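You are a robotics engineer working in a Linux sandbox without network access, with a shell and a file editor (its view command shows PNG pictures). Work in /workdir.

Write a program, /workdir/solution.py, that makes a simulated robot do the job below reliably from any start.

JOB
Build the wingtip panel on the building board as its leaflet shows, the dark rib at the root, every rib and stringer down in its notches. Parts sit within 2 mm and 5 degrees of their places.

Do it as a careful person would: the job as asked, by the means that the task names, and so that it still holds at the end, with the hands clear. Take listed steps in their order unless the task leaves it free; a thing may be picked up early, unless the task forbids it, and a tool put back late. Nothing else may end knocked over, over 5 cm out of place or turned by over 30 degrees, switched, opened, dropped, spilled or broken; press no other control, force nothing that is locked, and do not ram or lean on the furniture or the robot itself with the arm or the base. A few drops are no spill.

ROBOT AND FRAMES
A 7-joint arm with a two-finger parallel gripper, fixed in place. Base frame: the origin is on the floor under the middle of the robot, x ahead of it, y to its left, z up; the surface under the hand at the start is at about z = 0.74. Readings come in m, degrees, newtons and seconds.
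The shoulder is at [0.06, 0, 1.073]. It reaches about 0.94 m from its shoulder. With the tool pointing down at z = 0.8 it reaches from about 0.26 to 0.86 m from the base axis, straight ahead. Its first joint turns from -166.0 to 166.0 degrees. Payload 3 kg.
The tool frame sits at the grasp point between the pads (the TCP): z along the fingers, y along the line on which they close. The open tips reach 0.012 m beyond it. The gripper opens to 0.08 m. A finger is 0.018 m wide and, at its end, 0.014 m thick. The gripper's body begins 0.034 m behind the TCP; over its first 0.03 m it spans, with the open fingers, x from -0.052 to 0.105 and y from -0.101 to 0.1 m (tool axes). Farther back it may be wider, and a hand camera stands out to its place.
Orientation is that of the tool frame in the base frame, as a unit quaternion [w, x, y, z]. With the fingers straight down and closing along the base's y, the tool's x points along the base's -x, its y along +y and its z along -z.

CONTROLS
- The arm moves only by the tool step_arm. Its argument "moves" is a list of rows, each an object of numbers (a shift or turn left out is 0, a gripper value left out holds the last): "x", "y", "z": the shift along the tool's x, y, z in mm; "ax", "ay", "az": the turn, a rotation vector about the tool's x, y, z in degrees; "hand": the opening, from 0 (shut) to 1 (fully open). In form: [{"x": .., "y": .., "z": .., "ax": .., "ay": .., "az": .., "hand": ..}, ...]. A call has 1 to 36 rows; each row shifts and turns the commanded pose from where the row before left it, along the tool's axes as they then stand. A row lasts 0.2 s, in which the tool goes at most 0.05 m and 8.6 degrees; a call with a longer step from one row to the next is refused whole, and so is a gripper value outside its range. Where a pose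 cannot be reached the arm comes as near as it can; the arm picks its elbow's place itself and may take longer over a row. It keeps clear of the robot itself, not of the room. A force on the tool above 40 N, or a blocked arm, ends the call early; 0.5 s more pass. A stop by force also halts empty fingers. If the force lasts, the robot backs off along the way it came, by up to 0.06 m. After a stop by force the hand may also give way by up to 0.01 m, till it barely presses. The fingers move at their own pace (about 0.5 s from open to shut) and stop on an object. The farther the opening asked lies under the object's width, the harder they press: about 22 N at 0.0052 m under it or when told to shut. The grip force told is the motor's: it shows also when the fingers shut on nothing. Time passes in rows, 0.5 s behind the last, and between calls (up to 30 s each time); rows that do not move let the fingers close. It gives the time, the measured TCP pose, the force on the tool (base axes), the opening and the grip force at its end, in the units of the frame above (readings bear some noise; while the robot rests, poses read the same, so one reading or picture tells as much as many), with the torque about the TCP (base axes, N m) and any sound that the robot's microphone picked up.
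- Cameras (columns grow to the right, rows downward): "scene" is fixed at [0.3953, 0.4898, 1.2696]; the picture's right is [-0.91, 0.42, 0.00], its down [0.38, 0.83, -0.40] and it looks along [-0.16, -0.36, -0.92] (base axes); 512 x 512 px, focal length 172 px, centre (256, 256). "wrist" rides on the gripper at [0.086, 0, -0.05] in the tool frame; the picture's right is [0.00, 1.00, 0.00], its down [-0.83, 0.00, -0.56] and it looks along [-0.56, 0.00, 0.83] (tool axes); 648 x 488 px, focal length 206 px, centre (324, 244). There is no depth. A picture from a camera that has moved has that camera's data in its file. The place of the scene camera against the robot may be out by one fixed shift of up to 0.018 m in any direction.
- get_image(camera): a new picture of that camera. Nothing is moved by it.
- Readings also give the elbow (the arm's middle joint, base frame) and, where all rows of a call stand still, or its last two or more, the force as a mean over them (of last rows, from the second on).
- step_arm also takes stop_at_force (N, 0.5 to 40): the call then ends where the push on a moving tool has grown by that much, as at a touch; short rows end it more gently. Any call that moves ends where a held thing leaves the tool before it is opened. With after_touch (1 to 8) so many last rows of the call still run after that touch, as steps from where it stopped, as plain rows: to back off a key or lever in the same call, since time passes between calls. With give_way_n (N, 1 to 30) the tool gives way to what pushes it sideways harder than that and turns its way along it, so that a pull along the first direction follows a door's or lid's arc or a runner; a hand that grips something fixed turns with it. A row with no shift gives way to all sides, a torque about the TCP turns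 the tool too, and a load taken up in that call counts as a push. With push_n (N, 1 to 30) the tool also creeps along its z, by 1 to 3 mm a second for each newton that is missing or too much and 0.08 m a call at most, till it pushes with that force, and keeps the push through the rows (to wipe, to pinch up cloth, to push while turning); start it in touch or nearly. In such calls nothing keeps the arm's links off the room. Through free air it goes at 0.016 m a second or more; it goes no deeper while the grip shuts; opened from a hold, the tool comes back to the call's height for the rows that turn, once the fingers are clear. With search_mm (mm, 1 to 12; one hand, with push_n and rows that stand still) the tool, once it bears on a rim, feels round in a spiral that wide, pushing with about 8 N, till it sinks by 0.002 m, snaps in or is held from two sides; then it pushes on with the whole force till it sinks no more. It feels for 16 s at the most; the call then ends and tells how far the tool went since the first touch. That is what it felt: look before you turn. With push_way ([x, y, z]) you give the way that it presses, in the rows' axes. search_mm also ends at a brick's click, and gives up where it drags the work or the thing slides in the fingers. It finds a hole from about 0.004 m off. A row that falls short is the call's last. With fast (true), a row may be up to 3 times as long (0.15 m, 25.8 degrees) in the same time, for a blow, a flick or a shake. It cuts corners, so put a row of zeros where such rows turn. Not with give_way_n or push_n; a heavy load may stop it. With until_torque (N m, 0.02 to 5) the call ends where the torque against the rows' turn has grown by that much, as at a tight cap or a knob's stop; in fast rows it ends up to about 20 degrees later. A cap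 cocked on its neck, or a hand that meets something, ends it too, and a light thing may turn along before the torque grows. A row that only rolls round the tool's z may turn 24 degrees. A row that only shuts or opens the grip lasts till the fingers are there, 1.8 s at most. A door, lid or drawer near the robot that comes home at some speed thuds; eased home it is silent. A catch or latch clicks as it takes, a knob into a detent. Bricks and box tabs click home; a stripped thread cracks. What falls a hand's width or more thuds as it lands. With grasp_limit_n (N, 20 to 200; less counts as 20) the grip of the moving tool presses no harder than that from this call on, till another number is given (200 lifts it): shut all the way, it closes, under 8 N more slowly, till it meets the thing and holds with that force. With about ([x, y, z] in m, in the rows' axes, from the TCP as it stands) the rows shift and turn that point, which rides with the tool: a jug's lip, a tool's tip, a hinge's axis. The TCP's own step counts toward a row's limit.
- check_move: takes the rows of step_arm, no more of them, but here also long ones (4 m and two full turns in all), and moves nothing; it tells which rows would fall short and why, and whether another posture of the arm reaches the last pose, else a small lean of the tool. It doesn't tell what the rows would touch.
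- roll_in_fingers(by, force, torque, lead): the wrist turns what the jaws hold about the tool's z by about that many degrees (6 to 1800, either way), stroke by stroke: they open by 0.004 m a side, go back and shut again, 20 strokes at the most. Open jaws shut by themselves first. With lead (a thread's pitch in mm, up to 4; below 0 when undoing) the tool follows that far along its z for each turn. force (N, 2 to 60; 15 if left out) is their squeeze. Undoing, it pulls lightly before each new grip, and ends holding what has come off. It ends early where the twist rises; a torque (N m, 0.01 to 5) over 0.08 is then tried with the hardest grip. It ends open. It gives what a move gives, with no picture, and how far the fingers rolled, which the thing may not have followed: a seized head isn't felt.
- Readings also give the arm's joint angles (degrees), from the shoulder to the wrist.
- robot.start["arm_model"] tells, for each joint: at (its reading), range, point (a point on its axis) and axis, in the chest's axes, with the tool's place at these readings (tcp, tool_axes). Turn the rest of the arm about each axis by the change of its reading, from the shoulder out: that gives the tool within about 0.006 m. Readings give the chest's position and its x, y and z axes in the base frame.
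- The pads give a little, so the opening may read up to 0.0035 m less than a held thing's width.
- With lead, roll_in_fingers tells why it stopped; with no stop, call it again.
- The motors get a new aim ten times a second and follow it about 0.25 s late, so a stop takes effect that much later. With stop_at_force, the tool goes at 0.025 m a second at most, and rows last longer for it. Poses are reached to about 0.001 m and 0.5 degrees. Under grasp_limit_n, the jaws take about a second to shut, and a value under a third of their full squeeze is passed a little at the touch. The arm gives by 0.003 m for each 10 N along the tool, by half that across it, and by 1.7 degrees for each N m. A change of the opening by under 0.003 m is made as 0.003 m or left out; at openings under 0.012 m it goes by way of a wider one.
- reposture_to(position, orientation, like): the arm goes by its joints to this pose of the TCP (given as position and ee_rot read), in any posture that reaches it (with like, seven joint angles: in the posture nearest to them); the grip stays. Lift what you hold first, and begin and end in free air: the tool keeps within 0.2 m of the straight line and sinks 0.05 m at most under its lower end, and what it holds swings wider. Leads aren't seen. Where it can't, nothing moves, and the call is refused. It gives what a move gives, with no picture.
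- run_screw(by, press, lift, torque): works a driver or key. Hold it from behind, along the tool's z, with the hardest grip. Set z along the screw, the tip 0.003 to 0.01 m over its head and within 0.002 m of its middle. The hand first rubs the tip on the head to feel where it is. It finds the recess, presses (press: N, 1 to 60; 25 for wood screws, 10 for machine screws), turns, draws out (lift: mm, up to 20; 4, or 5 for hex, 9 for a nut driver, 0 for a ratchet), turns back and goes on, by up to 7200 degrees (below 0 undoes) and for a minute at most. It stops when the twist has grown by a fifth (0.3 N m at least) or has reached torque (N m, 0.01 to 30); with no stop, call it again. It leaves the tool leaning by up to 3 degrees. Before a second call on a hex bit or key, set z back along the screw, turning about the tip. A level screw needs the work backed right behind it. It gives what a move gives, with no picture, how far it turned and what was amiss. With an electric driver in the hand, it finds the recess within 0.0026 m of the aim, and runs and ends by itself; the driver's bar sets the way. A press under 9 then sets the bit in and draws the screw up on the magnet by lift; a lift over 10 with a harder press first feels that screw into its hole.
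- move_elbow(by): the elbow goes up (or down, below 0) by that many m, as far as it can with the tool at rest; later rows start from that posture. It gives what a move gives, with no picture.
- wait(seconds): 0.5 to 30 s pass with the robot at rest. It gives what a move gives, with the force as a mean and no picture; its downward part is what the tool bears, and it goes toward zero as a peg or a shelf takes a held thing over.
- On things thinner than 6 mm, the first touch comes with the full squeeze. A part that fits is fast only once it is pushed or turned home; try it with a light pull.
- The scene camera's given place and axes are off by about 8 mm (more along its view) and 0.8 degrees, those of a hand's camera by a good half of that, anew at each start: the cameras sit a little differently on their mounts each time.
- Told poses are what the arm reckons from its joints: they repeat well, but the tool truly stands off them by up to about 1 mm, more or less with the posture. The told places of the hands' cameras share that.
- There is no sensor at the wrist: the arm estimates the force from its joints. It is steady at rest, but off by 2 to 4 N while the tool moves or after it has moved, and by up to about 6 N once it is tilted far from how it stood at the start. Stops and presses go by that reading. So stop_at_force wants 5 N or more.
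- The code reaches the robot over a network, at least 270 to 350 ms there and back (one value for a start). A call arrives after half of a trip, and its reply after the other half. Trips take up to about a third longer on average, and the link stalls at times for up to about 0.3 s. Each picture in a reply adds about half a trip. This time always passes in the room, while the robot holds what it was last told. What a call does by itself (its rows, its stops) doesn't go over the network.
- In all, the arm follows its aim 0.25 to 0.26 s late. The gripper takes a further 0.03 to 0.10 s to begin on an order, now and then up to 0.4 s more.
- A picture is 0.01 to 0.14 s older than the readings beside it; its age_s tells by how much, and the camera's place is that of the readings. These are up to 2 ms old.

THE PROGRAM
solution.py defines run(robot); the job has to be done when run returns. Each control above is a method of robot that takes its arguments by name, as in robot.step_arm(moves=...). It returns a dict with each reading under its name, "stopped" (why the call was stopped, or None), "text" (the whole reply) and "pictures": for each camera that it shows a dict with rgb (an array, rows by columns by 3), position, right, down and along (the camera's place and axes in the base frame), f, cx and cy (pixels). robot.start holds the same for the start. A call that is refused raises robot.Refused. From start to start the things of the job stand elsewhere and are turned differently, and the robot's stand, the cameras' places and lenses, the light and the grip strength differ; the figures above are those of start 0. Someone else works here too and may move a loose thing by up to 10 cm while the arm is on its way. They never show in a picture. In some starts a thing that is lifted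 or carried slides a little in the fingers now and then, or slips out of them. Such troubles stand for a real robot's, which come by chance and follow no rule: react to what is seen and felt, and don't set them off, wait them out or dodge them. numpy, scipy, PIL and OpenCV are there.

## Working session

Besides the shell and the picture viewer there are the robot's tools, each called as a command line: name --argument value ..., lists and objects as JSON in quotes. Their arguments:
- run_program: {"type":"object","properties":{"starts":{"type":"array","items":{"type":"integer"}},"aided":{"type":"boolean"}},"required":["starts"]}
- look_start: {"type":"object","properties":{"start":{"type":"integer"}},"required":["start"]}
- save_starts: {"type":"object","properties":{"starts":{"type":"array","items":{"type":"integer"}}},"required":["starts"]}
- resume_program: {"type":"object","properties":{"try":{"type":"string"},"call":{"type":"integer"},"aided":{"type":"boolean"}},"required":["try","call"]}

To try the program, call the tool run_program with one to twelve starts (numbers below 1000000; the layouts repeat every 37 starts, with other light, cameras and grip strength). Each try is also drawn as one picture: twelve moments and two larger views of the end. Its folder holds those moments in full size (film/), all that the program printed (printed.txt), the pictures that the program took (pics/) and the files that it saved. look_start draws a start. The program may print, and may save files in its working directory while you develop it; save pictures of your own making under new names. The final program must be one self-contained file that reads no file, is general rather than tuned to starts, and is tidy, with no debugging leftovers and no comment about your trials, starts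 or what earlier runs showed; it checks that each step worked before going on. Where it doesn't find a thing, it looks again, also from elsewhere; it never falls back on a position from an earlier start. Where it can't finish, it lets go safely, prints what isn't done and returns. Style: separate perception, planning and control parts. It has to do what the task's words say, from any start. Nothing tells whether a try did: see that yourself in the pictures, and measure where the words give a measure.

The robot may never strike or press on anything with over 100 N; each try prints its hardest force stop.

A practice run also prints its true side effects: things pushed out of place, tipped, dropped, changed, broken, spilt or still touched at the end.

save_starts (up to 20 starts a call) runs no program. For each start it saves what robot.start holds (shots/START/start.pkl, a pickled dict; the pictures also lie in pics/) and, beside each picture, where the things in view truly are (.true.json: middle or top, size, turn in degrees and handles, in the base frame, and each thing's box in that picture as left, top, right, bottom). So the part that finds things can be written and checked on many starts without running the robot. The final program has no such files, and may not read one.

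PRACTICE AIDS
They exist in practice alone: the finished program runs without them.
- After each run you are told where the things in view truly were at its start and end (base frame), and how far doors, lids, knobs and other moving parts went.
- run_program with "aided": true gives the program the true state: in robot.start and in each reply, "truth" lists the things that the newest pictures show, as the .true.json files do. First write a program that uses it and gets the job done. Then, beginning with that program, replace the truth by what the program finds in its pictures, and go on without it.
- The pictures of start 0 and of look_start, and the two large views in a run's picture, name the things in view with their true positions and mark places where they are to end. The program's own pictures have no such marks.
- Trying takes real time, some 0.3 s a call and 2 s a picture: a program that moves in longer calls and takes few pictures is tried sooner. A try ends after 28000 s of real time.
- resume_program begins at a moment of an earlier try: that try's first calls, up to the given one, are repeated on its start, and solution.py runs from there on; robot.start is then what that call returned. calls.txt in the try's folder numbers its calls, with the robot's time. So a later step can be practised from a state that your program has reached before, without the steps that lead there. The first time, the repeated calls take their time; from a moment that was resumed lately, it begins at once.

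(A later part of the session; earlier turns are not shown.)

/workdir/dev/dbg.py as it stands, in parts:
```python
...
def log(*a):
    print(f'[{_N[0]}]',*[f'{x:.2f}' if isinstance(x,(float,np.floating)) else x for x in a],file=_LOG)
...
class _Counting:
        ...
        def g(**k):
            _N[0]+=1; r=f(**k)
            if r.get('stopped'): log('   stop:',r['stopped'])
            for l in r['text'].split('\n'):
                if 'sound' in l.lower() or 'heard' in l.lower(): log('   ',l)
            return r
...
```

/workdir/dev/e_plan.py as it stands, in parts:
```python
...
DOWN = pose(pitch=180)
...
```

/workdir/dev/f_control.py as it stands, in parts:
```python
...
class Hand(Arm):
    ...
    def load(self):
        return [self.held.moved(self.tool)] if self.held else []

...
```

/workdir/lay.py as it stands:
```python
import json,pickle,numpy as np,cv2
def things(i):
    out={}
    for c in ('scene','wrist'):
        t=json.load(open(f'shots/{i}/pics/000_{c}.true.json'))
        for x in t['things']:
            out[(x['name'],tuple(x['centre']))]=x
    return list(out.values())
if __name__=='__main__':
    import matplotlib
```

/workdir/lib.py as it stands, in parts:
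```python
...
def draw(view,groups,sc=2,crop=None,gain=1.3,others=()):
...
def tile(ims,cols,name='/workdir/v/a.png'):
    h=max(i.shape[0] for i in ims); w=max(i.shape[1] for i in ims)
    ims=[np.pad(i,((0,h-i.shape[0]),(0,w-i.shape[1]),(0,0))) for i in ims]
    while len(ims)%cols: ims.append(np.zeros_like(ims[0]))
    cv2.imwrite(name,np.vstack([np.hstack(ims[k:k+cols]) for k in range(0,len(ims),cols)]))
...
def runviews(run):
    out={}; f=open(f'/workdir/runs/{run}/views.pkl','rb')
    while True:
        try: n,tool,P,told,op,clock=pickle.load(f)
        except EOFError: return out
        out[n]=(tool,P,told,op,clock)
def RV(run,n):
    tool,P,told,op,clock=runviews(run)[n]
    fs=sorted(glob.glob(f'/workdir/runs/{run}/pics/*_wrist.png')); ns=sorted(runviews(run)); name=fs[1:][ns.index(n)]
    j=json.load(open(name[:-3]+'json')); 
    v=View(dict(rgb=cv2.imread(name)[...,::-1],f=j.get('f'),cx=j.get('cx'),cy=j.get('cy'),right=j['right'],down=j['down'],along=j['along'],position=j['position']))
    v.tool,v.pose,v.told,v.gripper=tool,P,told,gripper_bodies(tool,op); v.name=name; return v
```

run_program --starts '[3,0,1]'

```text
start 3: the program ran to its end; ended at 770 s after 553 calls; force stops 0; side effects: wp stringer0 is still touched; picture: runs/021_start3/film.png
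truly, at the start (base frame, m): building board middle [0.433, 0.484, 0.752], turned -44.0 degrees; leading edge strip middle [0.612, 0.272, 0.763], turned 67.0 degrees; trailing edge strip middle [0.654, 0.254, 0.759], turned 67.0 degrees; slotted spar middle [0.753, 0.213, 0.765], turned 67.0 degrees; dark root rib middle [0.256, 0.743, 0.763], turned -35.0 degrees; wing rib middle [0.2, 0.781, 0.763], turned -35.0 degrees; wing rib middle [0.172, 0.801, 0.763], turned -35.0 degrees; wing rib middle [0.228, 0.762, 0.763], turned -35.0 degrees; wing rib middle [0.284, 0.724, 0.763], turned -35.0 degrees; wing rib middle [0.312, 0.704, 0.763], turned -35.0 degrees; square stringer middle [0.691, 0.239, 0.757], turned 67.0 degrees; square stringer middle [0.721, 0.226, 0.757], turned 67.0 degrees; rib holder middle [0.242, 0.753, 0.747], turned -35.0 degrees
truly, at the end (base frame, m): building board middle [0.433, 0.484, 0.752], turned -44.0 degrees; leading edge strip middle [0.484, 0.537, 0.765], turned -44.0 degrees; trailing edge strip middle [0.381, 0.43, 0.761], turned -44.0 degrees; slotted spar middle [0.446, 0.498, 0.767], turned 136.0 degrees; wing rib middle [0.494, 0.426, 0.771], turned -44.0 degrees; wing rib middle [0.534, 0.387, 0.771], turned -44.0 degrees; wing rib middle [0.453, 0.465, 0.771], turned -44.0 degrees; square stringer middle [0.461, 0.52, 0.792], turned 136.0 degrees; square stringer middle [0.416, 0.472, 0.775], turned 136.0 degrees; leaflet middle [0.583, 0.725, 0.873], turned -46.0 degrees; strip rest middle [0.681, 0.243, 0.751], turned 67.0 degrees; rib holder middle [0.241, 0.754, 0.747], turned -34.0 degrees
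the board is no longer where it was seen
the stringer does not go into its seat

start 0: the program ran to its end; ended at 627 s after 389 calls; force stops 2, the hardest at 40 N; side effects: none; picture: runs/021_start0/film.png
truly, at the start (base frame, m): building board middle [0.396, 0.425, 0.752], turned -51.0 degrees; leading edge strip middle [0.718, 0.159, 0.749], turned 43.0 degrees; trailing edge strip middle [0.601, 0.248, 0.759], turned 45.0 degrees; slotted spar middle [0.748, 0.125, 0.751], turned -130.0 degrees; dark root rib middle [0.174, 0.65, 0.763], turned -68.0 degrees; wing rib middle [0.149, 0.713, 0.763], turned -68.0 degrees; wing rib middle [0.136, 0.744, 0.763], turned -68.0 degrees; wing rib middle [0.162, 0.681, 0.763], turned -68.0 degrees; wing rib middle [0.187, 0.619, 0.763], turned -68.0 degrees; wing rib middle [0.2, 0.587, 0.763], turned -68.0 degrees; square stringer middle [0.629, 0.219, 0.757], turned 45.0 degrees; square stringer middle [0.653, 0.196, 0.757], turned 45.0 degrees; strip rest middle [0.622, 0.226, 0.751], turned 45.0 degrees
truly, at the end (base frame, m): building board middle [0.396, 0.425, 0.752], turned -51.0 degrees; leading edge strip middle [0.453, 0.472, 0.765], turned -51.0 degrees; trailing edge strip middle [0.337, 0.379, 0.761], turned -51.0 degrees; slotted spar middle [0.411, 0.438, 0.767], turned -52.0 degrees; dark root rib middle [0.309, 0.536, 0.771], turned -52.0 degrees; wing rib middle [0.379, 0.448, 0.771], turned -51.0 degrees; wing rib middle [0.483, 0.316, 0.771], turned -51.0 degrees; wing rib middle [0.448, 0.36, 0.771], turned -51.0 degrees; wing rib middle [0.344, 0.492, 0.771], turned -51.0 degrees; wing rib middle [0.414, 0.404, 0.771], turned -51.0 degrees; square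 stringer middle [0.629, 0.219, 0.757], turned 45.0 degrees; square stringer middle [0.38, 0.412, 0.775], turned 128.0 degrees; teal trainer model middle [0.36, -0.526, 1.27], turned -115.0 degrees
the arm was stopped: stopped in row 2: the force on the tool passed its limit at 40 N (the readings are from after the stop); the commanded pose is now the measured one
the arm was stopped: stopped in row 3: the force on the tool passed its limit at 40 N (the readings are from after the stop); the commanded pose is now the measured one
the board is no longer where it was seen
the building board is not to be seen

start 1: the program ran to its end; ended at 1018 s after 614 calls; force stops 0; side effects: wp rib1 is still touched; picture: runs/021_start1/film.png
truly, at the start (base frame, m): building board middle [0.363, 0.396, 0.752], turned -39.0 degrees; leading edge strip middle [0.536, 0.181, 0.763], turned 56.0 degrees; trailing edge strip middle [0.573, 0.156, 0.759], turned 56.0 degrees; slotted spar middle [0.743, 0.109, 0.751], turned -138.0 degrees; dark root rib middle [0.124, 0.639, 0.763], turned -76.0 degrees; wing rib middle [0.108, 0.705, 0.763], turned -76.0 degrees; wing rib middle [0.1, 0.738, 0.763], turned -76.0 degrees; wing rib middle [0.116, 0.672, 0.763], turned -76.0 degrees; wing rib middle [0.132, 0.606, 0.763], turned -76.0 degrees; wing rib middle [0.14, 0.573, 0.763], turned -76.0 degrees; square stringer middle [0.607, 0.134, 0.757], turned 56.0 degrees; square stringer middle [0.634, 0.116, 0.757], turned 56.0 degrees; leaflet middle [0.553, 0.594, 0.873], turned -45.0 degrees; rib holder middle [0.12, 0.655, 0.747], turned -76.0 degrees
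truly, at the end (base frame, m): building board middle [0.363, 0.397, 0.752], turned -39.0 degrees; leading edge strip middle [0.41, 0.454, 0.765], turned -39.0 degrees; trailing edge strip middle [0.316, 0.339, 0.761], turned -39.0 degrees; slotted spar middle [0.376, 0.412, 0.767], turned -39.0 degrees; dark root rib middle [0.255, 0.486, 0.771], turned -39.0 degrees; wing rib middle [0.429, 0.345, 0.796], turned -39.0 degrees; wing rib middle [0.099, 0.745, 0.763], turned -77.0 degrees; wing rib middle [0.385, 0.38, 0.771], turned -39.0 degrees; wing rib middle [0.298, 0.45, 0.771], turned -39.0 degrees; wing rib middle [0.342, 0.415, 0.771], turned -39.0 degrees; square stringer middle [0.607, 0.134, 0.757], turned 56.0 degrees; square stringer middle [0.634, 0.116, 0.757], turned 56.0 degrees; leaflet middle [0.553, 0.594, 0.873], turned -45.0 degrees; strip rest middle [0.598, 0.14, 0.751], turned 56.0 degrees; rib holder middle [0.118, 0.662, 0.747], turned -77.0 degrees
the board is no longer where it was seen
the board is no longer where it was seen
the board is no longer where it was seen
the board is no longer where it was seen
the rib is no longer where it was seen
the rib does not go into its seat
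```

```bash
cd /workdir && cat > sl.sh <<'EOF'
#!/bin/bash
# short log: only last align before a DOWN, only the newest part's INSPECT
sed 's/stopped in row.*as far along as the tool got/STOP/' runs/$1/log.txt | grep -v -e 'stop: STOP' -e ' filled ' -e ' hold ' -e '  found ' -e '  down ' -e '  shut '| awk '/ align /{a=$0;next} /INSPECT/{i=$0;next} {if(i){print i;i=""}} /DOWN/{if(a)print a;a=""} {print}' | sed 's/  */ /g' | cut -c1-${2:-130}
EOF
./sl.sh 021_start3 | head -230 | grep -v -e HOLD -e DOWN -e grip
```

```text
[3] board? 53.04 0.62
[11] calibration [-3.68 -1.87 -2.34 0.73 0.16 0.28] 0.27 [433.56 484.52 755.99] -43.87
[11] leaflet 0.90 [-68.32 183.75 -15.11 -0.11 -0.09 -1.93]
[11] ===== trailing edge at x 0, y -75 mm
[17] scan [629.49 280.87 754. ]
[19] near [-0.19 0.54 -0.18 -0.06 0.04 0.04] 0.97 0.94 246.93
[26] filled
[28] filled
[30] filled
[32] filled
[34] filled
[36] filled
[38] filled
[38] align 6 [ 0.15 -0.29 -0.63 0.09 -0.05 0.03] 0.15 0.38
[41] filled
[41] sits (0, 0) [-0.28 -0.5 2.83 0.08 -0.12 0.01]
[47] INSPECT trailing edge at x 0, y -75 mm [-0.31 -0.28 0.6 0.3 -0.02 0.04] 0.89 0.85
[47] ===== leading edge at x 0, y 73 mm
[49] near [-0.07 0.36 -0.78 0.1 -0.01 0.01] 0.97 0.94 244.38
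[56] filled
[58] filled
[60] filled
[60] align 2 [-0.12 0.05 -0.43 0.16 0.17 0.01] 0.13 0.07
[63] filled
[63] sits (0, 0) [-0.22 0.49 1.09 0. 0.05 -0. ]
[69] INSPECT leading edge at x 0, y 73 mm [-0.36 0.47 0.48 0.35 -0.09 0.02] 0.91 0.89
[69] ===== spar at x 0, y 19 mm
[71] near [-0.47 0.84 0.06 0.32 0.04 0. ] 0.94 0.92 272.88
[78] filled
[80] filled
[82] filled
[84] filled
[86] filled
[86] align 4 [-0.01 0.23 0.03 -0.17 -0.04 -0.04] 0.01 0.33
[89] filled
[89] sits (0, 0) [ 0.41 -0.33 0.53 -0.05 -0.01 0.01]
[95] INSPECT spar at x 0, y 19 mm [-0.55 0.32 0.02 0.34 -0.08 -0.01] 0.90 0.77
[95] ===== dark rib at x -140, y 0 mm
[101] scan [271.64 704.92 754. ]
[103] near [ 0.05 -0.53 -0.46 -0.11 0.07 0.02] 0.92 0.84 132.20
[114] align 2 [-0.04 -0. 0.15 -0.03 0.21 0.1 ] 0.04 0.12
[117] sits (0, 0) [1.05 0.45 1.37 0.13 0.12 0.11]
[123] INSPECT dark rib at x -140, y 0 mm [ 0.38 0.26 0.54 -0.36 -0.07 0.13] 0.84 0.75
[123] ===== rib at x -84, y 0 mm
[125] near [-0.17 -0.24 0.46 0.06 0.07 0.05] 0.94 0.73 130.12
[140] align 4 [-0.18 0.19 0.02 -0.14 0.09 -0.1 ] 0.18 0.32
[142] stuck (0, 0) [-0.12 0.76 9.4 0.01 0.09 -0.01]
[156] align 6 [ 0.23 -0.06 -0.25 -0.1 0.1 -0.03] 0.23 0.09
[158] stuck (0, 0) [ 0.91 0.67 14.46 -0.26 -0.09 -0.05]
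[168] align 4 [ 0.09 -0.29 0.04 -0.31 -0.01 0.01] 0.09 0.30
[171] sits (-0.4, 0) [-0.34 0.35 -0.07 -0.07 0.97 -0.12]
[177] INSPECT rib at x -84, y 0 mm [ 0.6 0.4 0.73 0.78 0.04 -0.01] 0.88 0.70
[177] ===== rib at x -28, y 0 mm
[179] near [ 0.06 -0.71 0.42 0.11 0.04 0.05] 0.94 0.67 140.90
[194] align 4 [-0.11 -0.05 -0.09 0.06 -0.14 -0.12] 0.11 0.20
[197] sits (0, 0) [-0.23 0.37 0.48 0.19 0.53 -0.32]
[203] INSPECT rib at x -28, y 0 mm [ 0.61 0.26 0.57 0.47 -0.01 -0.21] 0.87 0.74
[203] ===== rib at x 28, y 0 mm
[205] near [ 0.25 -0.37 0. 0.21 -0.02 0.04] 0.91 0.62 238.50
[220] align 4 [ 0.11 -0.05 -0.34 0.18 -0.19 -0.15] 0.11 0.24
[223] sits (0, 0) [-0.08 0.33 0.17 0.16 -0.17 -0.21]
[229] INSPECT rib at x 28, y 0 mm [-0.6 0.08 0.19 0.04 -0.12 -0.1 ] 0.87 0.68
[229] ===== rib at x 84, y 0 mm
[231] near [ 0.31 -1. 0.12 0.09 0.01 0.01] 0.92 0.64 128.70
[252] align 7 [-0.1 0.31 -0.46 -0.07 -0.12 -0.04] 0.10 0.37
[255] sits (0, 0) [-0.77 0.39 0.52 -0.07 0.84 -0.2 ]
[261] INSPECT rib at x 84, y 0 mm [-0.42 0.24 0.24 0.19 -0.07 0.03] 0.89 0.67
[261] ===== rib at x 140, y 0 mm
[263] near [ 0.24 -1.06 -0.07 0.04 -0.01 0.08] 0.94 0.63 155.35
[278] align 4 [ 0.26 -0.21 -0.07 -0.01 0.42 0.06] 0.26 0.28
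[281] sits (0, 0) [-0.64 0.69 0.81 0.3 0.44 -0.12]
[287] INSPECT rib at x 140, y 0 mm [ 0.21 -0.06 1.36 -0.27 -0.12 -0. ] 0.87 0.67
[287] ===== stringer at x 0, y -21 mm
[289] near [-0.27 0.88 -0.11 0.04 -0.05 0.05] 0.97 0.83 259.50
[302] align 3 [ 0.44 -0.06 0.77 -0.09 0.04 -0.11] 0.44 0.37
[307] slid [ 0.19 0.13 6.25 -0.15 -1.18 0.01] [0.6 0.3 1. ]
[310] sits (0, 0) [ 0.28 0.32 0.85 -0.09 -0.99 -0.03]
[314] board lost 0.55 624.55
[314] SETBACK the board is no longer where it was seen
[314] ===== stringer at x 0, y -21 mm
[316] board? 52.38 0.56
[318] board again [433.66 484.89 755.56] -43.87
[318] leaflet 0.90 [-60.55 183.13 -15.03 -0.34 -0.13 -2.04]
[322] INSPECT stringer at x 0, y -21 mm [ 0.19 0.41 -0.06 1.18 0.03 0.07] 0.92 0.82
[322] ===== stringer at x 0, y 44 mm
[324] near [-0.29 0.64 -0.09 -0.01 -0.04 0.07] 0.96 0.80 207.00
[339] align 4 [-0.44 -0.16 0.05 0.21 -0.32 0.1 ] 0.44 0.43
[344] slid [ 0.07 -1.06 6.15 -0.33 -1.69 0.05] [1.6 0.1 5.1]
[347] stuck (0, 0) [-0.33 -1.24 6.17 -0.02 -1.58 0.18]
[353] align 2 [-0.03 0.22 0.13 0.14 -0.19 0.09] 0.04 0.48
[358] slid [-0.11 0.1 5.1 0.11 -1.42 0.25] [ 0.9 0.2 -0.5]
[361] sits (0, 0) [-0.34 -0.12 3.45 -0.03 -1.17 0.22]
[369] align 3 [-0.47 -0.18 0.29 0.08 -0.17 -0.17] 0.47 0.66
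[374] slid [ 0.1 0.49 5.48 -0.12 -1.93 -0.01] [ 2.2 -0.4 -0.4]
[377] sits (-0.4, 0) [ 0.19 -0.28 2.62 -0.11 -2.19 0.07]
[381] align 1 [-0.03 0.41 0.23 -0.03 -0.3 0.06] 0.03 0.56
[386] slid [-0.35 0.64 5.96 -0.11 -2.03 -0.05] [ 2.3 -0.3 -2.6]
[389] sits (0.4, 0) [-0.14 0.23 2.37 -0.12 -2.13 0.05]
[413] align 11 [ 0.04 0.02 0.92 -0.12 -0.97 0.12] 0.07 0.37
[419] slid [-0.12 0.5 6.79 -0.12 -2.56 0.03] [3.1 0.8 0.2]
[422] sits (0, 0.4) [-0.03 -0.59 3.17 -0.28 -2.65 0.08]
[428] align 2 [-0.18 0.07 0.25 0.01 -0.23 -0.05] 0.18 0.22
[433] slid [ 0.3 0.63 5.03 -0.06 -1.73 -0.18] [ 3.5 1.7 -1. ]
[436] sits (0, -0.4) [ 0.31 0.41 3.43 -0.08 -2.56 -0.08]
[456] align 9 [ 0.32 -0.57 0.12 -0.06 -0.35 0.07] 0.32 0.77
[461] slid [ 0.91 0.55 5.81 -0.36 -2.2 -0.13] [ 3.3 1.8 -1.8]
[464] sits (-0.5, -0.5) [ 0.94 0.34 2.07 -0.24 -2.24 -0.06]
[488] align 11 [ 0.45 0.36 2.09 0.11 -1.55 0.13] 0.51 0.71
[494] slid [-0.39 0.41 7.41 0.08 -3.67 -0.24] [ 2.4 -0.2 -1.1]
[497] stuck (0.5, 0.5) [-0.76 -1.18 6.63 0.17 -4.18 -0.37]
[511] align 6 [ 0.5 -0.17 0.28 0.09 -0.42 -0.1 ] 0.51 0.45
[516] slid [ 3.35 0.12 5.44 0.27 -3.19 -0.04] [ 3.1 0.2 -0.7]
[519] sits (-0.5, 0.5) [ 3.2 -0.21 3.67 0.3 -3.79 -0.07]
[543] align 11 [-0.67 0.01 0.69 -0.26 -1.08 -0.02] 0.70 0.07
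[549] slid [-3.08 0.92 3.15 -0.1 -2.65 -0.19] [ 2.2 0.8 -1.1]
[552] sits (0.5, -0.5) [-4.36 0.67 1.24 -0.01 -2.8 -0.05]
[553] SETBACK the stringer does not go into its seat
[553] END 462.30
```

```bash
cd /workdir && sed -i "s/' filled '/' filled'/" sl.sh; ./sl.sh 021_start0 | grep -v -e HOLD -e grip -e ' near ' -e ' align '| tail -62; echo; ./sl.sh 021_start1 | grep -v -e HOLD -e grip -e ' align ' -e DOWN | tail -75
```

```text
[119] ===== dark rib at x -140, y 0 mm
[125] scan [166.46 570.3 754. ]
[129] scan [489.63 91.55 754. ]
[133] scan [680.44 -14.7 754. ]
[139] scan [690.46 240.67 754. ]
[142] stop: stopped in row 2: the force on the tool passed its limit at 40 N (the readings are from after the stop); the commanded
[142] SETBACK the arm was stopped: stopped in row 2: the force on the tool passed its limit at 40 N (the readings are from after t
[142] ===== dark rib at x -140, y 0 mm
[143] stop: stopped in row 3: the force on the tool passed its limit at 40 N (the readings are from after the stop); the commanded
[143] SETBACK the arm was stopped: stopped in row 3: the force on the tool passed its limit at 40 N (the readings are from after t
[143] ===== dark rib at x -140, y 0 mm
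[148] scan [170.87 648.5 754. ]
[154] scan [580.76 135.53 754. ]
[158] scan [126.68 662.25 754. ]
[178] DOWN True 25.78 0.28 [ 0.1 -2.1 0. ] [0.18 0.07 0.13]
[180] sits (0, 0) [ 0.43 0.16 0.53 -0.15 1.05 0.11]
[186] INSPECT dark rib at x -140, y 0 mm [ 0.7 0.06 0.4 -0.04 -0.09 0.07] 0.77 0.58
[186] ===== rib at x -84, y 0 mm
[198] DOWN False 26.16 0.45 [ 0. -1.5 4.2] [-0.17 0.2 0.04]
[200] sits (0, 0) [ 1.56 0.35 1.04 -0.07 0.25 0.24]
[206] INSPECT rib at x -84, y 0 mm [ 0.53 0.49 0.65 0.41 -0.19 0.32] 0.84 0.67
[206] ===== rib at x -28, y 0 mm
[218] DOWN True 25.74 9.03 [ 0.2 -1.8 -2.3] [0.09 0.09 0.04]
[219] stuck (0, 0) [ 0.28 0.3 8.62 -0.48 -0.31 0.11]
[228] DOWN True 26.43 9.63 [-0.1 -0.9 -0.2] [ 0.15 0.06 -0.07]
[229] stuck (0, 0) [ 0.3 0.14 9.45 0.23 -0.51 0.12]
[238] DOWN False 26.14 0.74 [-0.1 -1.7 4.4] [-0.04 0.26 0.1 ]
[240] sits (-0.4, 0) [ 1.31 0.37 0.91 -0.22 0.69 0.12]
[246] INSPECT rib at x -28, y 0 mm [ 0.56 0.45 0.57 0.34 -0.15 0.18] 0.83 0.69
[246] ===== rib at x 28, y 0 mm
[260] DOWN True 25.71 9.91 [ 0.5 0.5 -1. ] [-0.17 0.06 0.1 ]
[261] stuck (0, 0) [ 0.78 0.65 9.9 -0.37 -0.03 -0.08]
[266] DOWN True 26.32 10.02 [ 0.2 -1.1 1. ] [0.05 0.17 0.1 ]
[267] stuck (0, 0) [ 0.6 0.32 9.69 -0.2 0.01 -0.19]
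[274] DOWN True 26.10 0.10 [-0.9 0.9 0.4] [-0.13 0.01 0.1 ]
[276] sits (-0.4, 0) [-0.57 0.34 0.19 -0.16 0.97 -0.09]
[282] INSPECT rib at x 28, y 0 mm [-0.18 0.13 0.12 0.09 0.04 -0.11] 0.87 0.64
[282] ===== rib at x 84, y 0 mm
[302] DOWN False 26.34 -0.78 [ 0. -0.6 1.8] [ 0.02 -0.05 0.11]
[304] sits (0, 0) [-0.04 0.02 -0.44 0.19 0.18 -0.09]
[310] INSPECT rib at x 84, y 0 mm [-0.52 0.06 0.2 0.09 -0.04 -0.07] 0.83 0.55
[310] ===== rib at x 140, y 0 mm
[314] scan [380.36 275.66 754. ]
[320] scan [ 99.34 726.16 754. ]
[336] DOWN False 25.78 -0.61 [0.9 0.1 2.1] [0. 0.14 0.1 ]
[338] sits (0, 0) [-1.18 0.02 -0.62 0.39 1.1 -0.07]
[344] INSPECT rib at x 140, y 0 mm [-1.52 0.23 0.11 -0. -0.04 0.05] 0.87 0.64
[344] ===== stringer at x 0, y -21 mm
[368] DOWN True 8.65 7.19 [0.8 1.4 2.7] [-0.26 0.11 0.06]
[372] slid [ 0.37 -0.66 5.68 -0.37 0.16 0.04] [ 0. -0.6 -0.1]
[374] DOWN False 6.93 1.73 [-0.4 -0.5 5.4] [-0.15 0.11 0.13]
[375] sits (0, 0) [-0.26 0.17 2.28 -0.38 -0.35 -0.25]
[379] board lost 0.48 675.48
[379] SETBACK the board is no longer where it was seen
[379] ===== stringer at x 0, y -21 mm
[381] board? 51.74 0.47
[383] board lost 0.49 1016.02
[385] board? 1.74 None
[387] board? 101.74 None
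[389] board? -48.26 0.11
[389] SETBACK the building board is not to be seen
[389] END 326.49

[246] SETBACK the board is no longer where it was seen
[246] ===== dark rib at x -140, y 0 mm
[248] board? 52.66 0.53
[250] board again [363.49 397.79 755.86] -38.78
[250] leaflet 0.85 [ 16.21 179.02 -15.28 -0.23 -0.31 -6.13]
[264] board lost 0.55 304.68
[264] SETBACK the board is no longer where it was seen
[264] ===== dark rib at x -140, y 0 mm
[266] board? 52.63 0.54
[268] board again [366.42 401.25 755.94] -38.76
[268] leaflet 0.83 [ 16.95 174.52 -15.1 -0.16 -0.11 -5.9 ]
[284] stuck (0, 0) [-0.17 0.79 9.85 -0.41 -0.55 -0.01]
[294] board lost 0.55 218.15
[294] SETBACK the board is no longer where it was seen
[294] ===== dark rib at x -140, y 0 mm
[296] board? 52.64 0.54
[298] board again [366.33 400.99 755.8 ] -38.75
[298] leaflet 0.85 [ 16.58 174.53 -15.16 -0.19 -0.25 -6.04]
[310] board lost 0.57 381.27
[310] SETBACK the board is no longer where it was seen
[310] ===== dark rib at x -140, y 0 mm
[312] board? 52.66 0.55
[314] board again [366.33 401.08 755.74] -38.76
[314] leaflet 0.85 [ 16.48 174.63 -15.15 -0.15 -0.27 -6.07]
[320] stuck (0, 0) [ 1.82 0.6 14.02 0.16 -2.34 0.14]
[331] sits (0, 0) [-1.43 0.88 1.36 0.03 0.44 -0.1 ]
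[337] INSPECT dark rib at x -140, y 0 mm [ 0.47 0.29 0.33 -0.11 0.04 0.07] 0.73 0.53
[337] ===== rib at x -84, y 0 mm
[339] near [ 1.28 0.09 1.76 0.21 -0.04 0.1 ] 0.93 0.51 178.50
[358] stuck (0, 0) [ 1.4 0.13 10.78 -0.47 -1.01 -0.13]
[367] sits (0, 0) [ 1.4 0.24 1.21 0.33 0.53 -0.08]
[373] INSPECT rib at x -84, y 0 mm [ 0.32 0.43 0.54 0.59 -0.27 -0.06] 0.85 0.67
[373] ===== rib at x -28, y 0 mm
[375] near [ 0.17 -0.07 0.48 0.02 0.04 0.14] 0.92 0.67 163.00
[393] sits (0, 0) [ 0.39 -0.14 -0.18 -0.39 -0.67 -0.03]
[399] INSPECT rib at x -28, y 0 mm [-0.49 -0.05 0.4 0.15 -0.03 -0.01] 0.86 0.65
[399] ===== rib at x 28, y 0 mm
[405] scan [529.47 -24.9 754. ]
[409] scan [593.96 71.55 754. ]
[413] scan [ 67.22 646.44 754. ]
[419] scan [720.91 -89.53 754. ]
[423] scan [ 872.77 -161.37 754. ]
[427] scan [536.68 340.2 754. ]
[433] scan [336.54 283.17 754. ]
[437] scan [204.06 474.67 754. ]
[441] scan [374.6 539.48 754. ]
[443] near [-0.52 0.02 2.04 -0.34 -0.01 -0.24] 0.93 0.71 168.03
[459] sits (0, 0) [-1.83 -0.15 0.35 0.1 0.28 0.1 ]
[465] INSPECT rib at x 28, y 0 mm [-0.83 -0.15 0.25 -0.01 -0.17 0.12] 0.85 0.64
[465] ===== rib at x 84, y 0 mm
[471] scan [484.46 -32.58 754. ]
[475] scan [581.44 51.05 754. ]
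[479] scan [ 54.33 675.96 754. ]
[485] scan [707.07 -71.34 754. ]
[489] scan [624.15 169.31 754. ]
[493] scan [ 907.66 -161.79 754. ]
[500] scan [ 87.42 52.7 754. ]
[504] scan [-131.93 588.14 754. ]
[506] near [0. 0. 0. 0. 0. 0.] 0.00 0.00 0.00
[506] SETBACK the rib is no longer where it was seen
[506] ===== rib at x 84, y 0 mm
[510] scan [106.26 704.25 754. ]
[512] near [ 0.32 0.27 0.29 0.48 -0.04 0.08] 0.84 0.67 230.97
[532] sits (0, 0) [-0.14 0.27 5.68 -0.11 0.06 0.04]
[539] sits (0, 0) [-0.16 0.08 5.65 -0.13 0.01 0.08]
[551] stuck (-0.4, 0) [-0.46 0.53 5.77 0.06 0.07 -0.04]
[562] sits (0.4, 0) [-0.19 0.21 5.68 -0.16 0.12 0.06]
[571] sits (0, 0.4) [-0.52 0.58 5.64 -0.16 0.01 -0. ]
[580] sits (0, -0.4) [-0.28 0.04 5.65 -0.17 0.04 0.03]
[587] sits (-0.5, -0.5) [-1.04 -0.57 5.33 -0.16 -0.12 0.11]
[600] sits (0.5, 0.5) [ 0.07 -0.17 5.67 -0.09 0.05 0.05]
[605] sits (-0.5, 0.5) [-0.41 -0.11 5.8 -0.14 0. -0.06]
[613] stuck (0.5, -0.5) [ 0.1 -0.37 9.99 -0.06 -0.08 0.04]
[614] SETBACK the rib does not go into its seat
[614] END 605.93
```

```bash
cd /workdir && ./sl.sh 021_start1 | grep -v -e HOLD -e grip -e ' align ' -e DOWN | head -50; grep -n -A8 '^\[125\] scan' runs/021_start0/log.txt | cut -c1-120; sed -n '139,145p' runs/021_start0/calls.txt | cut -c1-400
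```

```text
[3] board? 52.71 0.59
[11] calibration [-1.93 -1.98 -1.41 0.26 -0.3 -0.06] 0.29 [363.49 397.38 756. ] -38.75
[11] leaflet 0.89 [ 18.3 180. -16.37 -0.14 -0.15 -5.89]
[11] ===== trailing edge at x 0, y -75 mm
[17] scan [547.44 178.98 754. ]
[19] near [ 0.01 0.46 0.3 -0.49 0.14 0.08] 0.95 0.85 241.95
[43] sits (0, 0) [-1.54 -0.98 5.08 0.27 1.38 0.24]
[56] sits (0, 0) [-0.82 -0.48 5.18 0.46 1.29 0.07]
[65] sits (-0.4, 0) [-0.12 -0.21 0.84 0.34 -0.37 -0.02]
[71] INSPECT trailing edge at x 0, y -75 mm [-0.24 0.06 0.47 0.29 -0.06 -0.01] 0.88 0.84
[71] ===== leading edge at x 0, y 73 mm
[73] near [-0.05 0.29 -0.09 0.45 -0. -0. ] 0.97 0.88 247.07
[91] sits (0, 0) [-0.26 0.53 1.1 -0.16 -0.02 -0. ]
[97] INSPECT leading edge at x 0, y 73 mm [-0.24 0.35 0.44 0.61 -0.11 -0.02] 0.89 0.86
[97] ===== spar at x 0, y 19 mm
[99] near [-0.89 -0.67 -0.17 0.09 0.1 -0. ] 0.93 0.81 225.32
[117] sits (0, 0) [-0.1 -0.31 0.57 0.25 0.06 0. ]
[123] INSPECT spar at x 0, y 19 mm [ 0.03 0.34 0.15 0.22 -0.11 -0.03] 0.91 0.82
[123] ===== dark rib at x -140, y 0 mm
[129] scan [ 87.25 584.38 754. ]
[131] near [ 0.53 -0.66 0.14 -0.11 0.01 0.01] 0.90 0.60 164.00
[147] sits (0, 0) [ 1.3 0.34 3.49 0.2 -1.52 0.28]
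[170] sits (0, 0) [ 0.77 -0.17 5.47 -0.04 -0.55 -0.06]
[181] sits (-0.4, 0) [ 2.24 0.36 3.79 -0.06 -0.82 -0.02]
[186] sits (0.4, 0) [ 2.18 0.56 9.99 0.37 -4.09 -0.01]
[196] stuck (0, 0.4) [ 0.85 0.44 10.94 -0.01 -0.06 -0.1 ]
[208] stuck (0, -0.4) [ 0.63 -0.35 12.53 -0.13 -1.62 -0.37]
[222] stuck (-0.5, -0.5) [ 1.33 -0.07 10.09 0.04 -4.6 -0.39]
[236] stuck (0.5, 0.5) [ 2.91 0.03 10.64 -0.01 -4.2 -0.2 ]
[242] stuck (-0.5, 0.5) [ 2. 0.17 10.53 0.25 -5.43 -0.11]
[246] board lost 0.55 480.70
[246] SETBACK the board is no longer where it was seen
[246] ===== dark rib at x -140, y 0 mm
[248] board? 52.66 0.53
[250] board again [363.49 397.79 755.86] -38.78
[250] leaflet 0.85 [ 16.21 179.02 -15.28 -0.23 -0.31 -6.13]
[264] board lost 0.55 304.68
[264] SETBACK the board is no longer where it was seen
[264] ===== dark rib at x -140, y 0 mm
[266] board? 52.63 0.54
[268] board again [366.42 401.25 755.94] -38.76
[268] leaflet 0.83 [ 16.95 174.52 -15.1 -0.16 -0.11 -5.9 ]
[284] stuck (0, 0) [-0.17 0.79 9.85 -0.41 -0.55 -0.01]
[294] board lost 0.55 218.15
[294] SETBACK the board is no longer where it was seen
[294] ===== dark rib at x -140, y 0 mm
[296] board? 52.64 0.54
[298] board again [366.33 400.99 755.8 ] -38.75
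[298] leaflet 0.85 [ 16.58 174.53 -15.16 -0.19 -0.25 -6.04]
[310] board lost 0.57 381.27
130:[125] scan [166.46 570.3  754.  ]
131-[125]   found rib [160.9  681.36 748.05] 22.13 [-0.45 -0.04] 0.77
132-[125]   found rib [186.69 618.29 748.03] 22.15 [-0.25 -0.03] 0.72
133-[125]   found dark rib [170.87 648.5  748.  ] 23.02 [0.35 0.03] 0.51
134-[129] scan [489.63  91.55 754.  ]
135-[129]   found stringer [629.24 220.74 755.63] 45.12 [ 0.01 -0.01] 0.71
136-[133] scan [680.44 -14.7  754.  ]
137-[133]   found stringer [652.31 199.4  753.82] 45.29 [0.04 0.08] 0.66
138-[139] scan [690.46 240.67 754.  ]
139 231.3 s get_image
140 241.1 s step_arm
141 241.4 s get_image
142 242.8 s step_arm
143 246.6 s step_arm
144 254.6 s step_arm
145 255.6 s step_arm
```

View /workdir/runs/021_start0/film.png

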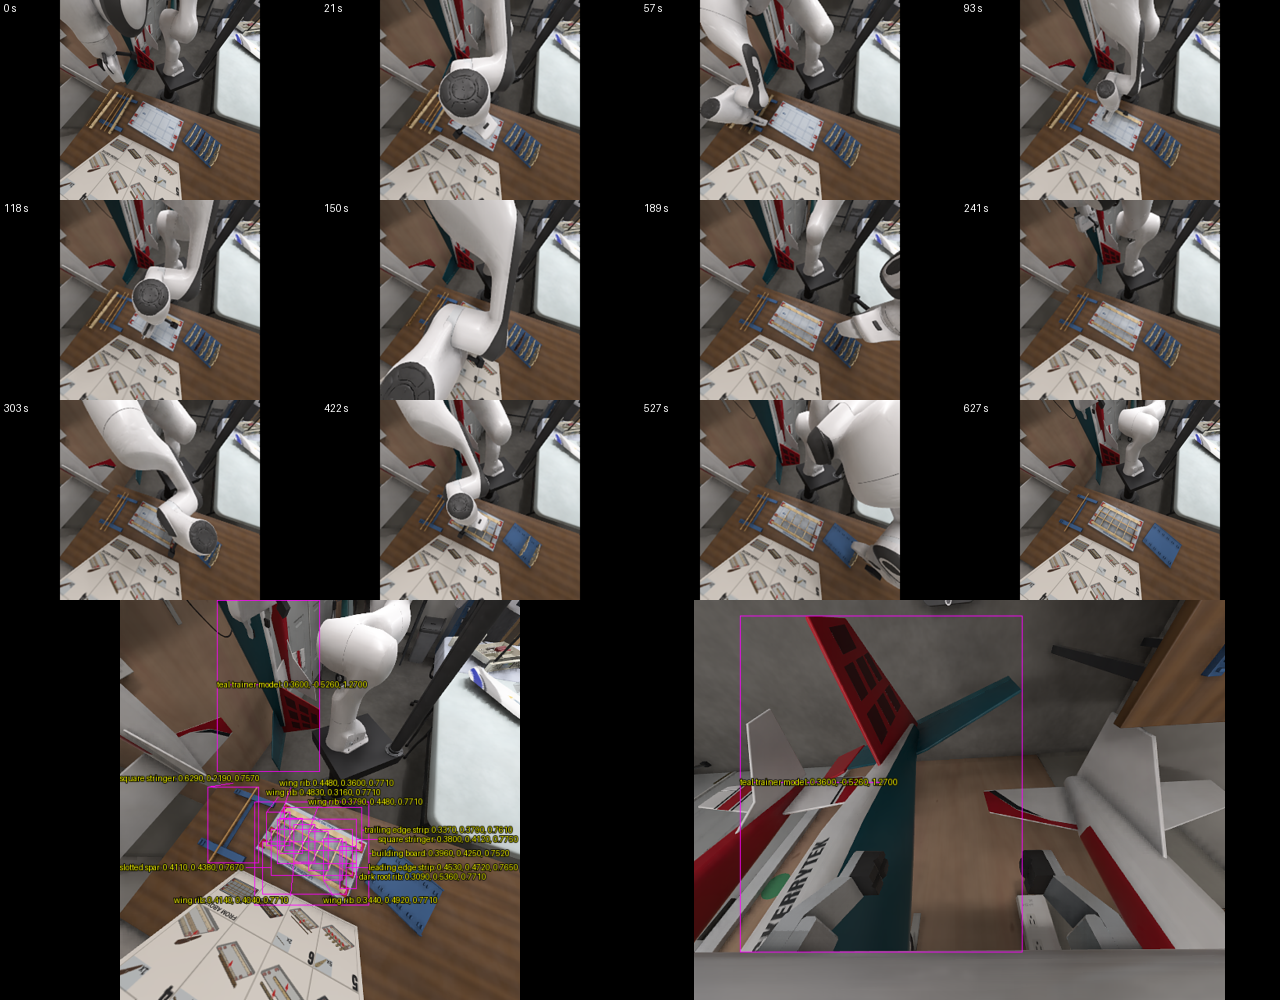

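```bash
cd /workdir && cat > t20.py <<'EOF'
from lay import things
import numpy as np, pickle
for i in range(37):
    T=things(i); g=lambda n:np.array([t['centre'] for t in T if n in t['name']])*1000
    b=g('board')[0]; st=pickle.load(open(f'shots/{i}/start.pkl','rb')); p=np.array(st['position'])*1000
    ang=lambda p:np.degrees(np.arctan2(p[...,1],p[...,0]-60))
    r=np.hypot(*(b[:2]-(60,0)))
    rib=g('rib'); rib=rib[rib[:,2]>755]; strips=np.vstack([g('edge'),g('spar'),g('stringer')])
    f=lambda P:'%4.0f..%4.0f d %3.0f..%3.0f r %3.0f..%3.0f'%((ang(P)-ang(b)).min(),(ang(P)-ang(b)).max(),*np.percentile(np.linalg.norm((P-b)[:,:2],axis=1),[0,100]),*np.percentile(np.hypot(P[:,0]-60,P[:,1]),[0,100]))
    print(i,'b %4.0f r %3.0f start %4.0f'%(ang(b),r,ang(p)-ang(b)),'| ribs',f(rib),'| strips',f(strips), sorted(set(t['name'] for t in T if not any(k in t['name'] for k in ('rib','strip','spar','board','leaflet','stringer')))))
EOF
python3 t20.py
```

```text
0 b   52 r 542 start  -32 | ribs   25..  32 d 254..412 r 603..748 | strips  -41.. -27 d 271..462 r 595..699 []
1 b   53 r 499 start    9 | ribs   29..  34 d 285..431 r 579..739 | strips  -44.. -32 d 276..476 r 509..692 []
2 b   47 r 596 start   41 | ribs   23..  36 d 298..433 r 734..739 | strips  -39.. -23 d 239..443 r 572..690 []
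3 b   52 r 611 start   17 | ribs   18..  30 d 251..411 r 748..809 | strips  -35.. -26 d 277..419 r 615..725 []
4 b   47 r 555 start  -26 | ribs   29..  36 d 284..434 r 589..736 | strips  -39.. -24 d 248..455 r 604..725 []
5 b   56 r 611 start  -36 | ribs   25..  33 d 273..427 r 643..781 | strips  -39.. -25 d 255..406 r 567..616 []
6 b   57 r 604 start   -5 | ribs   24..  35 d 276..446 r 675..771 | strips  -41.. -27 d 272..425 r 569..603 []
7 b   56 r 656 start  -35 | ribs   22..  33 d 271..441 r 720..804 | strips  -33.. -22 d 283..434 r 740..792 []
8 b   63 r 524 start    5 | ribs   27..  32 d 287..439 r 623..782 | strips  -41.. -24 d 220..419 r 512..627 []
9 b   14 r 518 start    7 | ribs   25..  37 d 281..449 r 646..739 | strips  -46.. -27 d 238..446 r 510..609 []
10 b   49 r 606 start   -7 | ribs   22..  35 d 268..431 r 704..757 | strips  -36.. -25 d 291..444 r 682..761 []
11 b   47 r 703 start   -3 | ribs   20..  30 d 244..409 r 719..819 | strips  -32.. -21 d 270..422 r 750..791 []
12 b   53 r 548 start   47 | ribs   18..  29 d 273..429 r 740..820 | strips  -38.. -27 d 284..437 r 635..716 []
13 b   58 r 598 start   20 | ribs   20..  32 d 268..425 r 734..786 | strips  -33.. -24 d 279..438 r 673..793 []
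14 b   45 r 583 start   14 | ribs   28..  38 d 293..459 r 627..748 | strips  -28.. -15 d 162..315 r 616..680 []
15 b   10 r 497 start  -32 | ribs   22..  34 d 285..444 r 672..754 | strips  -44.. -30 d 257..409 r 502..581 []
16 b   58 r 588 start   34 | ribs   17..  28 d 246..407 r 737..812 | strips  -41.. -26 d 303..430 r 593..683 []
17 b   59 r 498 start    8 | ribs   26..  31 d 265..419 r 600..759 | strips  -41.. -28 d 303..429 r 636..649 []
18 b   51 r 601 start    4 | ribs   30..  34 d 304..405 r 556..720 | strips  -40.. -24 d 248..441 r 589..677 []
19 b   57 r 637 start   35 | ribs   23..  36 d 267..437 r 673..740 | strips  -36.. -19 d 210..409 r 618..677 []
20 b   55 r 506 start   32 | ribs   20..  34 d 255..407 r 661..715 | strips  -47.. -28 d 261..477 r 550..643 []
21 b   59 r 565 start   41 | ribs   25..  30 d 275..427 r 649..804 | strips  -41.. -26 d 247..395 r 502..570 []
22 b    8 r 645 start   42 | ribs   19..  31 d 233..402 r 718..788 | strips  -37.. -22 d 250..453 r 681..757 []
23 b   51 r 550 start  -30 | ribs   22..  36 d 251..409 r 652..695 | strips  -41.. -24 d 225..446 r 533..681 []
24 b   64 r 581 start   42 | ribs   16..  28 d 254..408 r 751..818 | strips  -39.. -27 d 278..430 r 593..674 []
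25 b    7 r 733 start  -42 | ribs   21..  33 d 273..443 r 752..813 | strips  -30.. -19 d 234..385 r 709..757 []
26 b   51 r 677 start  -16 | ribs   19..  30 d 233..402 r 723..814 | strips  -36.. -22 d 257..474 r 647..800 []
27 b   63 r 554 start  -39 | ribs   21..  33 d 297..440 r 744..786 | strips  -49.. -27 d 251..472 r 497..576 []
28 b   59 r 659 start   43 | ribs   21..  32 d 273..440 r 750..818 | strips  -39.. -20 d 225..439 r 611..673 []
29 b   57 r 589 start  -37 | ribs   25..  31 d 277..430 r 659..811 | strips  -41.. -23 d 233..439 r 585..658 []
30 b  -34 r 493 start   46 | ribs   23..  37 d 280..427 r 654..697 | strips  -43.. -33 d 283..424 r 495..614 []
31 b   46 r 596 start  -23 | ribs   24..  37 d 245..403 r 554..655 | strips  -35.. -20 d 255..456 r 715..793 []
32 b   52 r 649 start   52 | ribs   25..  38 d 274..438 r 618..704 | strips  -36.. -23 d 253..439 r 601..752 []
33 b   52 r 701 start  -21 | ribs   20..  30 d 243..409 r 723..823 | strips  -37.. -25 d 298..456 r 705..744 []
34 b   58 r 566 start   50 | ribs   20..  33 d 282..416 r 736..753 | strips  -42.. -28 d 279..431 r 569..629 []
35 b   63 r 555 start   45 | ribs   21..  29 d 248..417 r 672..800 | strips  -41.. -28 d 269..418 r 552..632 []
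36 b   58 r 577 start   -2 | ribs   26..  33 d 278..437 r 643..785 | strips  -37.. -26 d 289..442 r 656..726 []
```

```bash
cd /workdir && cat > t21.py <<'EOF'
from lib import *
import sys
r=sys.argv[1]; ns=[int(a) for a in sys.argv[2:]]
print(sorted(runviews(r))[:0])
tile([draw(RV(r,n),[],1,gain=1.2) for n in ns],2)
EOF
grep -A6 -e '\] scan' runs/021_start1/log.txt | grep -e scan -e found | sed -n '6,40p' | cut -c1-100; python3 - <<'EOF'
from lib import *
a=[draw(RV('021_start0',n),[],1,gain=1.2) for n in (122,124)]+[draw(RV('021_start1',n),[],1,gain=1.2) for n in (126,128)]
tile(a,2)
EOF
```

```text
[17]   found stringer [634.63 116.81 754.63] 56.53 [-0.05  0.03] 0.81
[129] scan [ 87.25 584.38 754.  ]
[129]   found rib [131.05 605.85 748.11] 13.72 [-0.26 -0.02] 0.76
[129]   found rib [139.11 572.74 748.1 ] 13.73 [-0.21 -0.  ] 0.73
[129]   found dark rib [122.94 639.04 748.03] 13.82 [0.39 0.02] 0.66
[405] scan [529.47 -24.9  754.  ]
[405]   found stringer [697.26 213.37 756.89] 56.75 [-0.05 -0.75] 0.54
[405]   found stringer [631.76 173.96 756.5 ] 56.62 [-0.01 -0.  ] 0.52
[409] scan [593.96  71.55 754.  ]
[409]   found stringer [606.23 134.5  756.15] 56.62 [-0.01 -0.15] 0.84
[409]   found stringer [633.73 116.6  756.44] 56.64 [-0.06 -0.12] 0.83
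[413] scan [ 67.22 646.44 754.  ]
[419] scan [720.91 -89.53 754.  ]
[419]   found stringer [633.6  116.43 754.66] 56.62 [ 0.24 -0.05] 0.75
[423] scan [ 872.77 -161.37  754.  ]
[427] scan [536.68 340.2  754.  ]
[433] scan [336.54 283.17 754.  ]
[437] scan [204.06 474.67 754.  ]
[441] scan [374.6  539.48 754.  ]
[441]   found rib [113.72 671.41 748.02] 14.07 [-0.21  0.07] 0.79
[471] scan [484.46 -32.58 754.  ]
[471]   found stringer [607.75 137.25 754.04] 56.56 [-0.11  0.09] 0.80
[471]   found stringer [673.56 176.83 754.33] 56.62 [ 0.02 -0.23] 0.67
[475] scan [581.44  51.05 754.  ]
[475]   found stringer [633.72 116.38 756.26] 56.62 [-0.08 -0.18] 0.90
[475]   found stringer [606.25 134.37 755.92] 56.62 [-0.01 -0.16] 0.86
[479] scan [ 54.33 675.96 754.  ]
[485] scan [707.07 -71.34 754.  ]
[485]   found stringer [633.63 116.38 754.92] 56.72 [0.06 0.14] 0.79
[485]   found stringer [598.5  122.76 755.12] 56.62 [ 0.18 -0.05] 0.56
[489] scan [624.15 169.31 754.  ]
[489]   found stringer [606.82 134.24 754.97] 56.61 [ 0.02 -0.16] 0.89
[489]   found stringer [634.65 116.01 754.46] 56.56 [-0.32 -0.05] 0.82
[493] scan [ 907.66 -161.79  754.  ]
[500] scan [ 87.42  52.7  754.  ]
```

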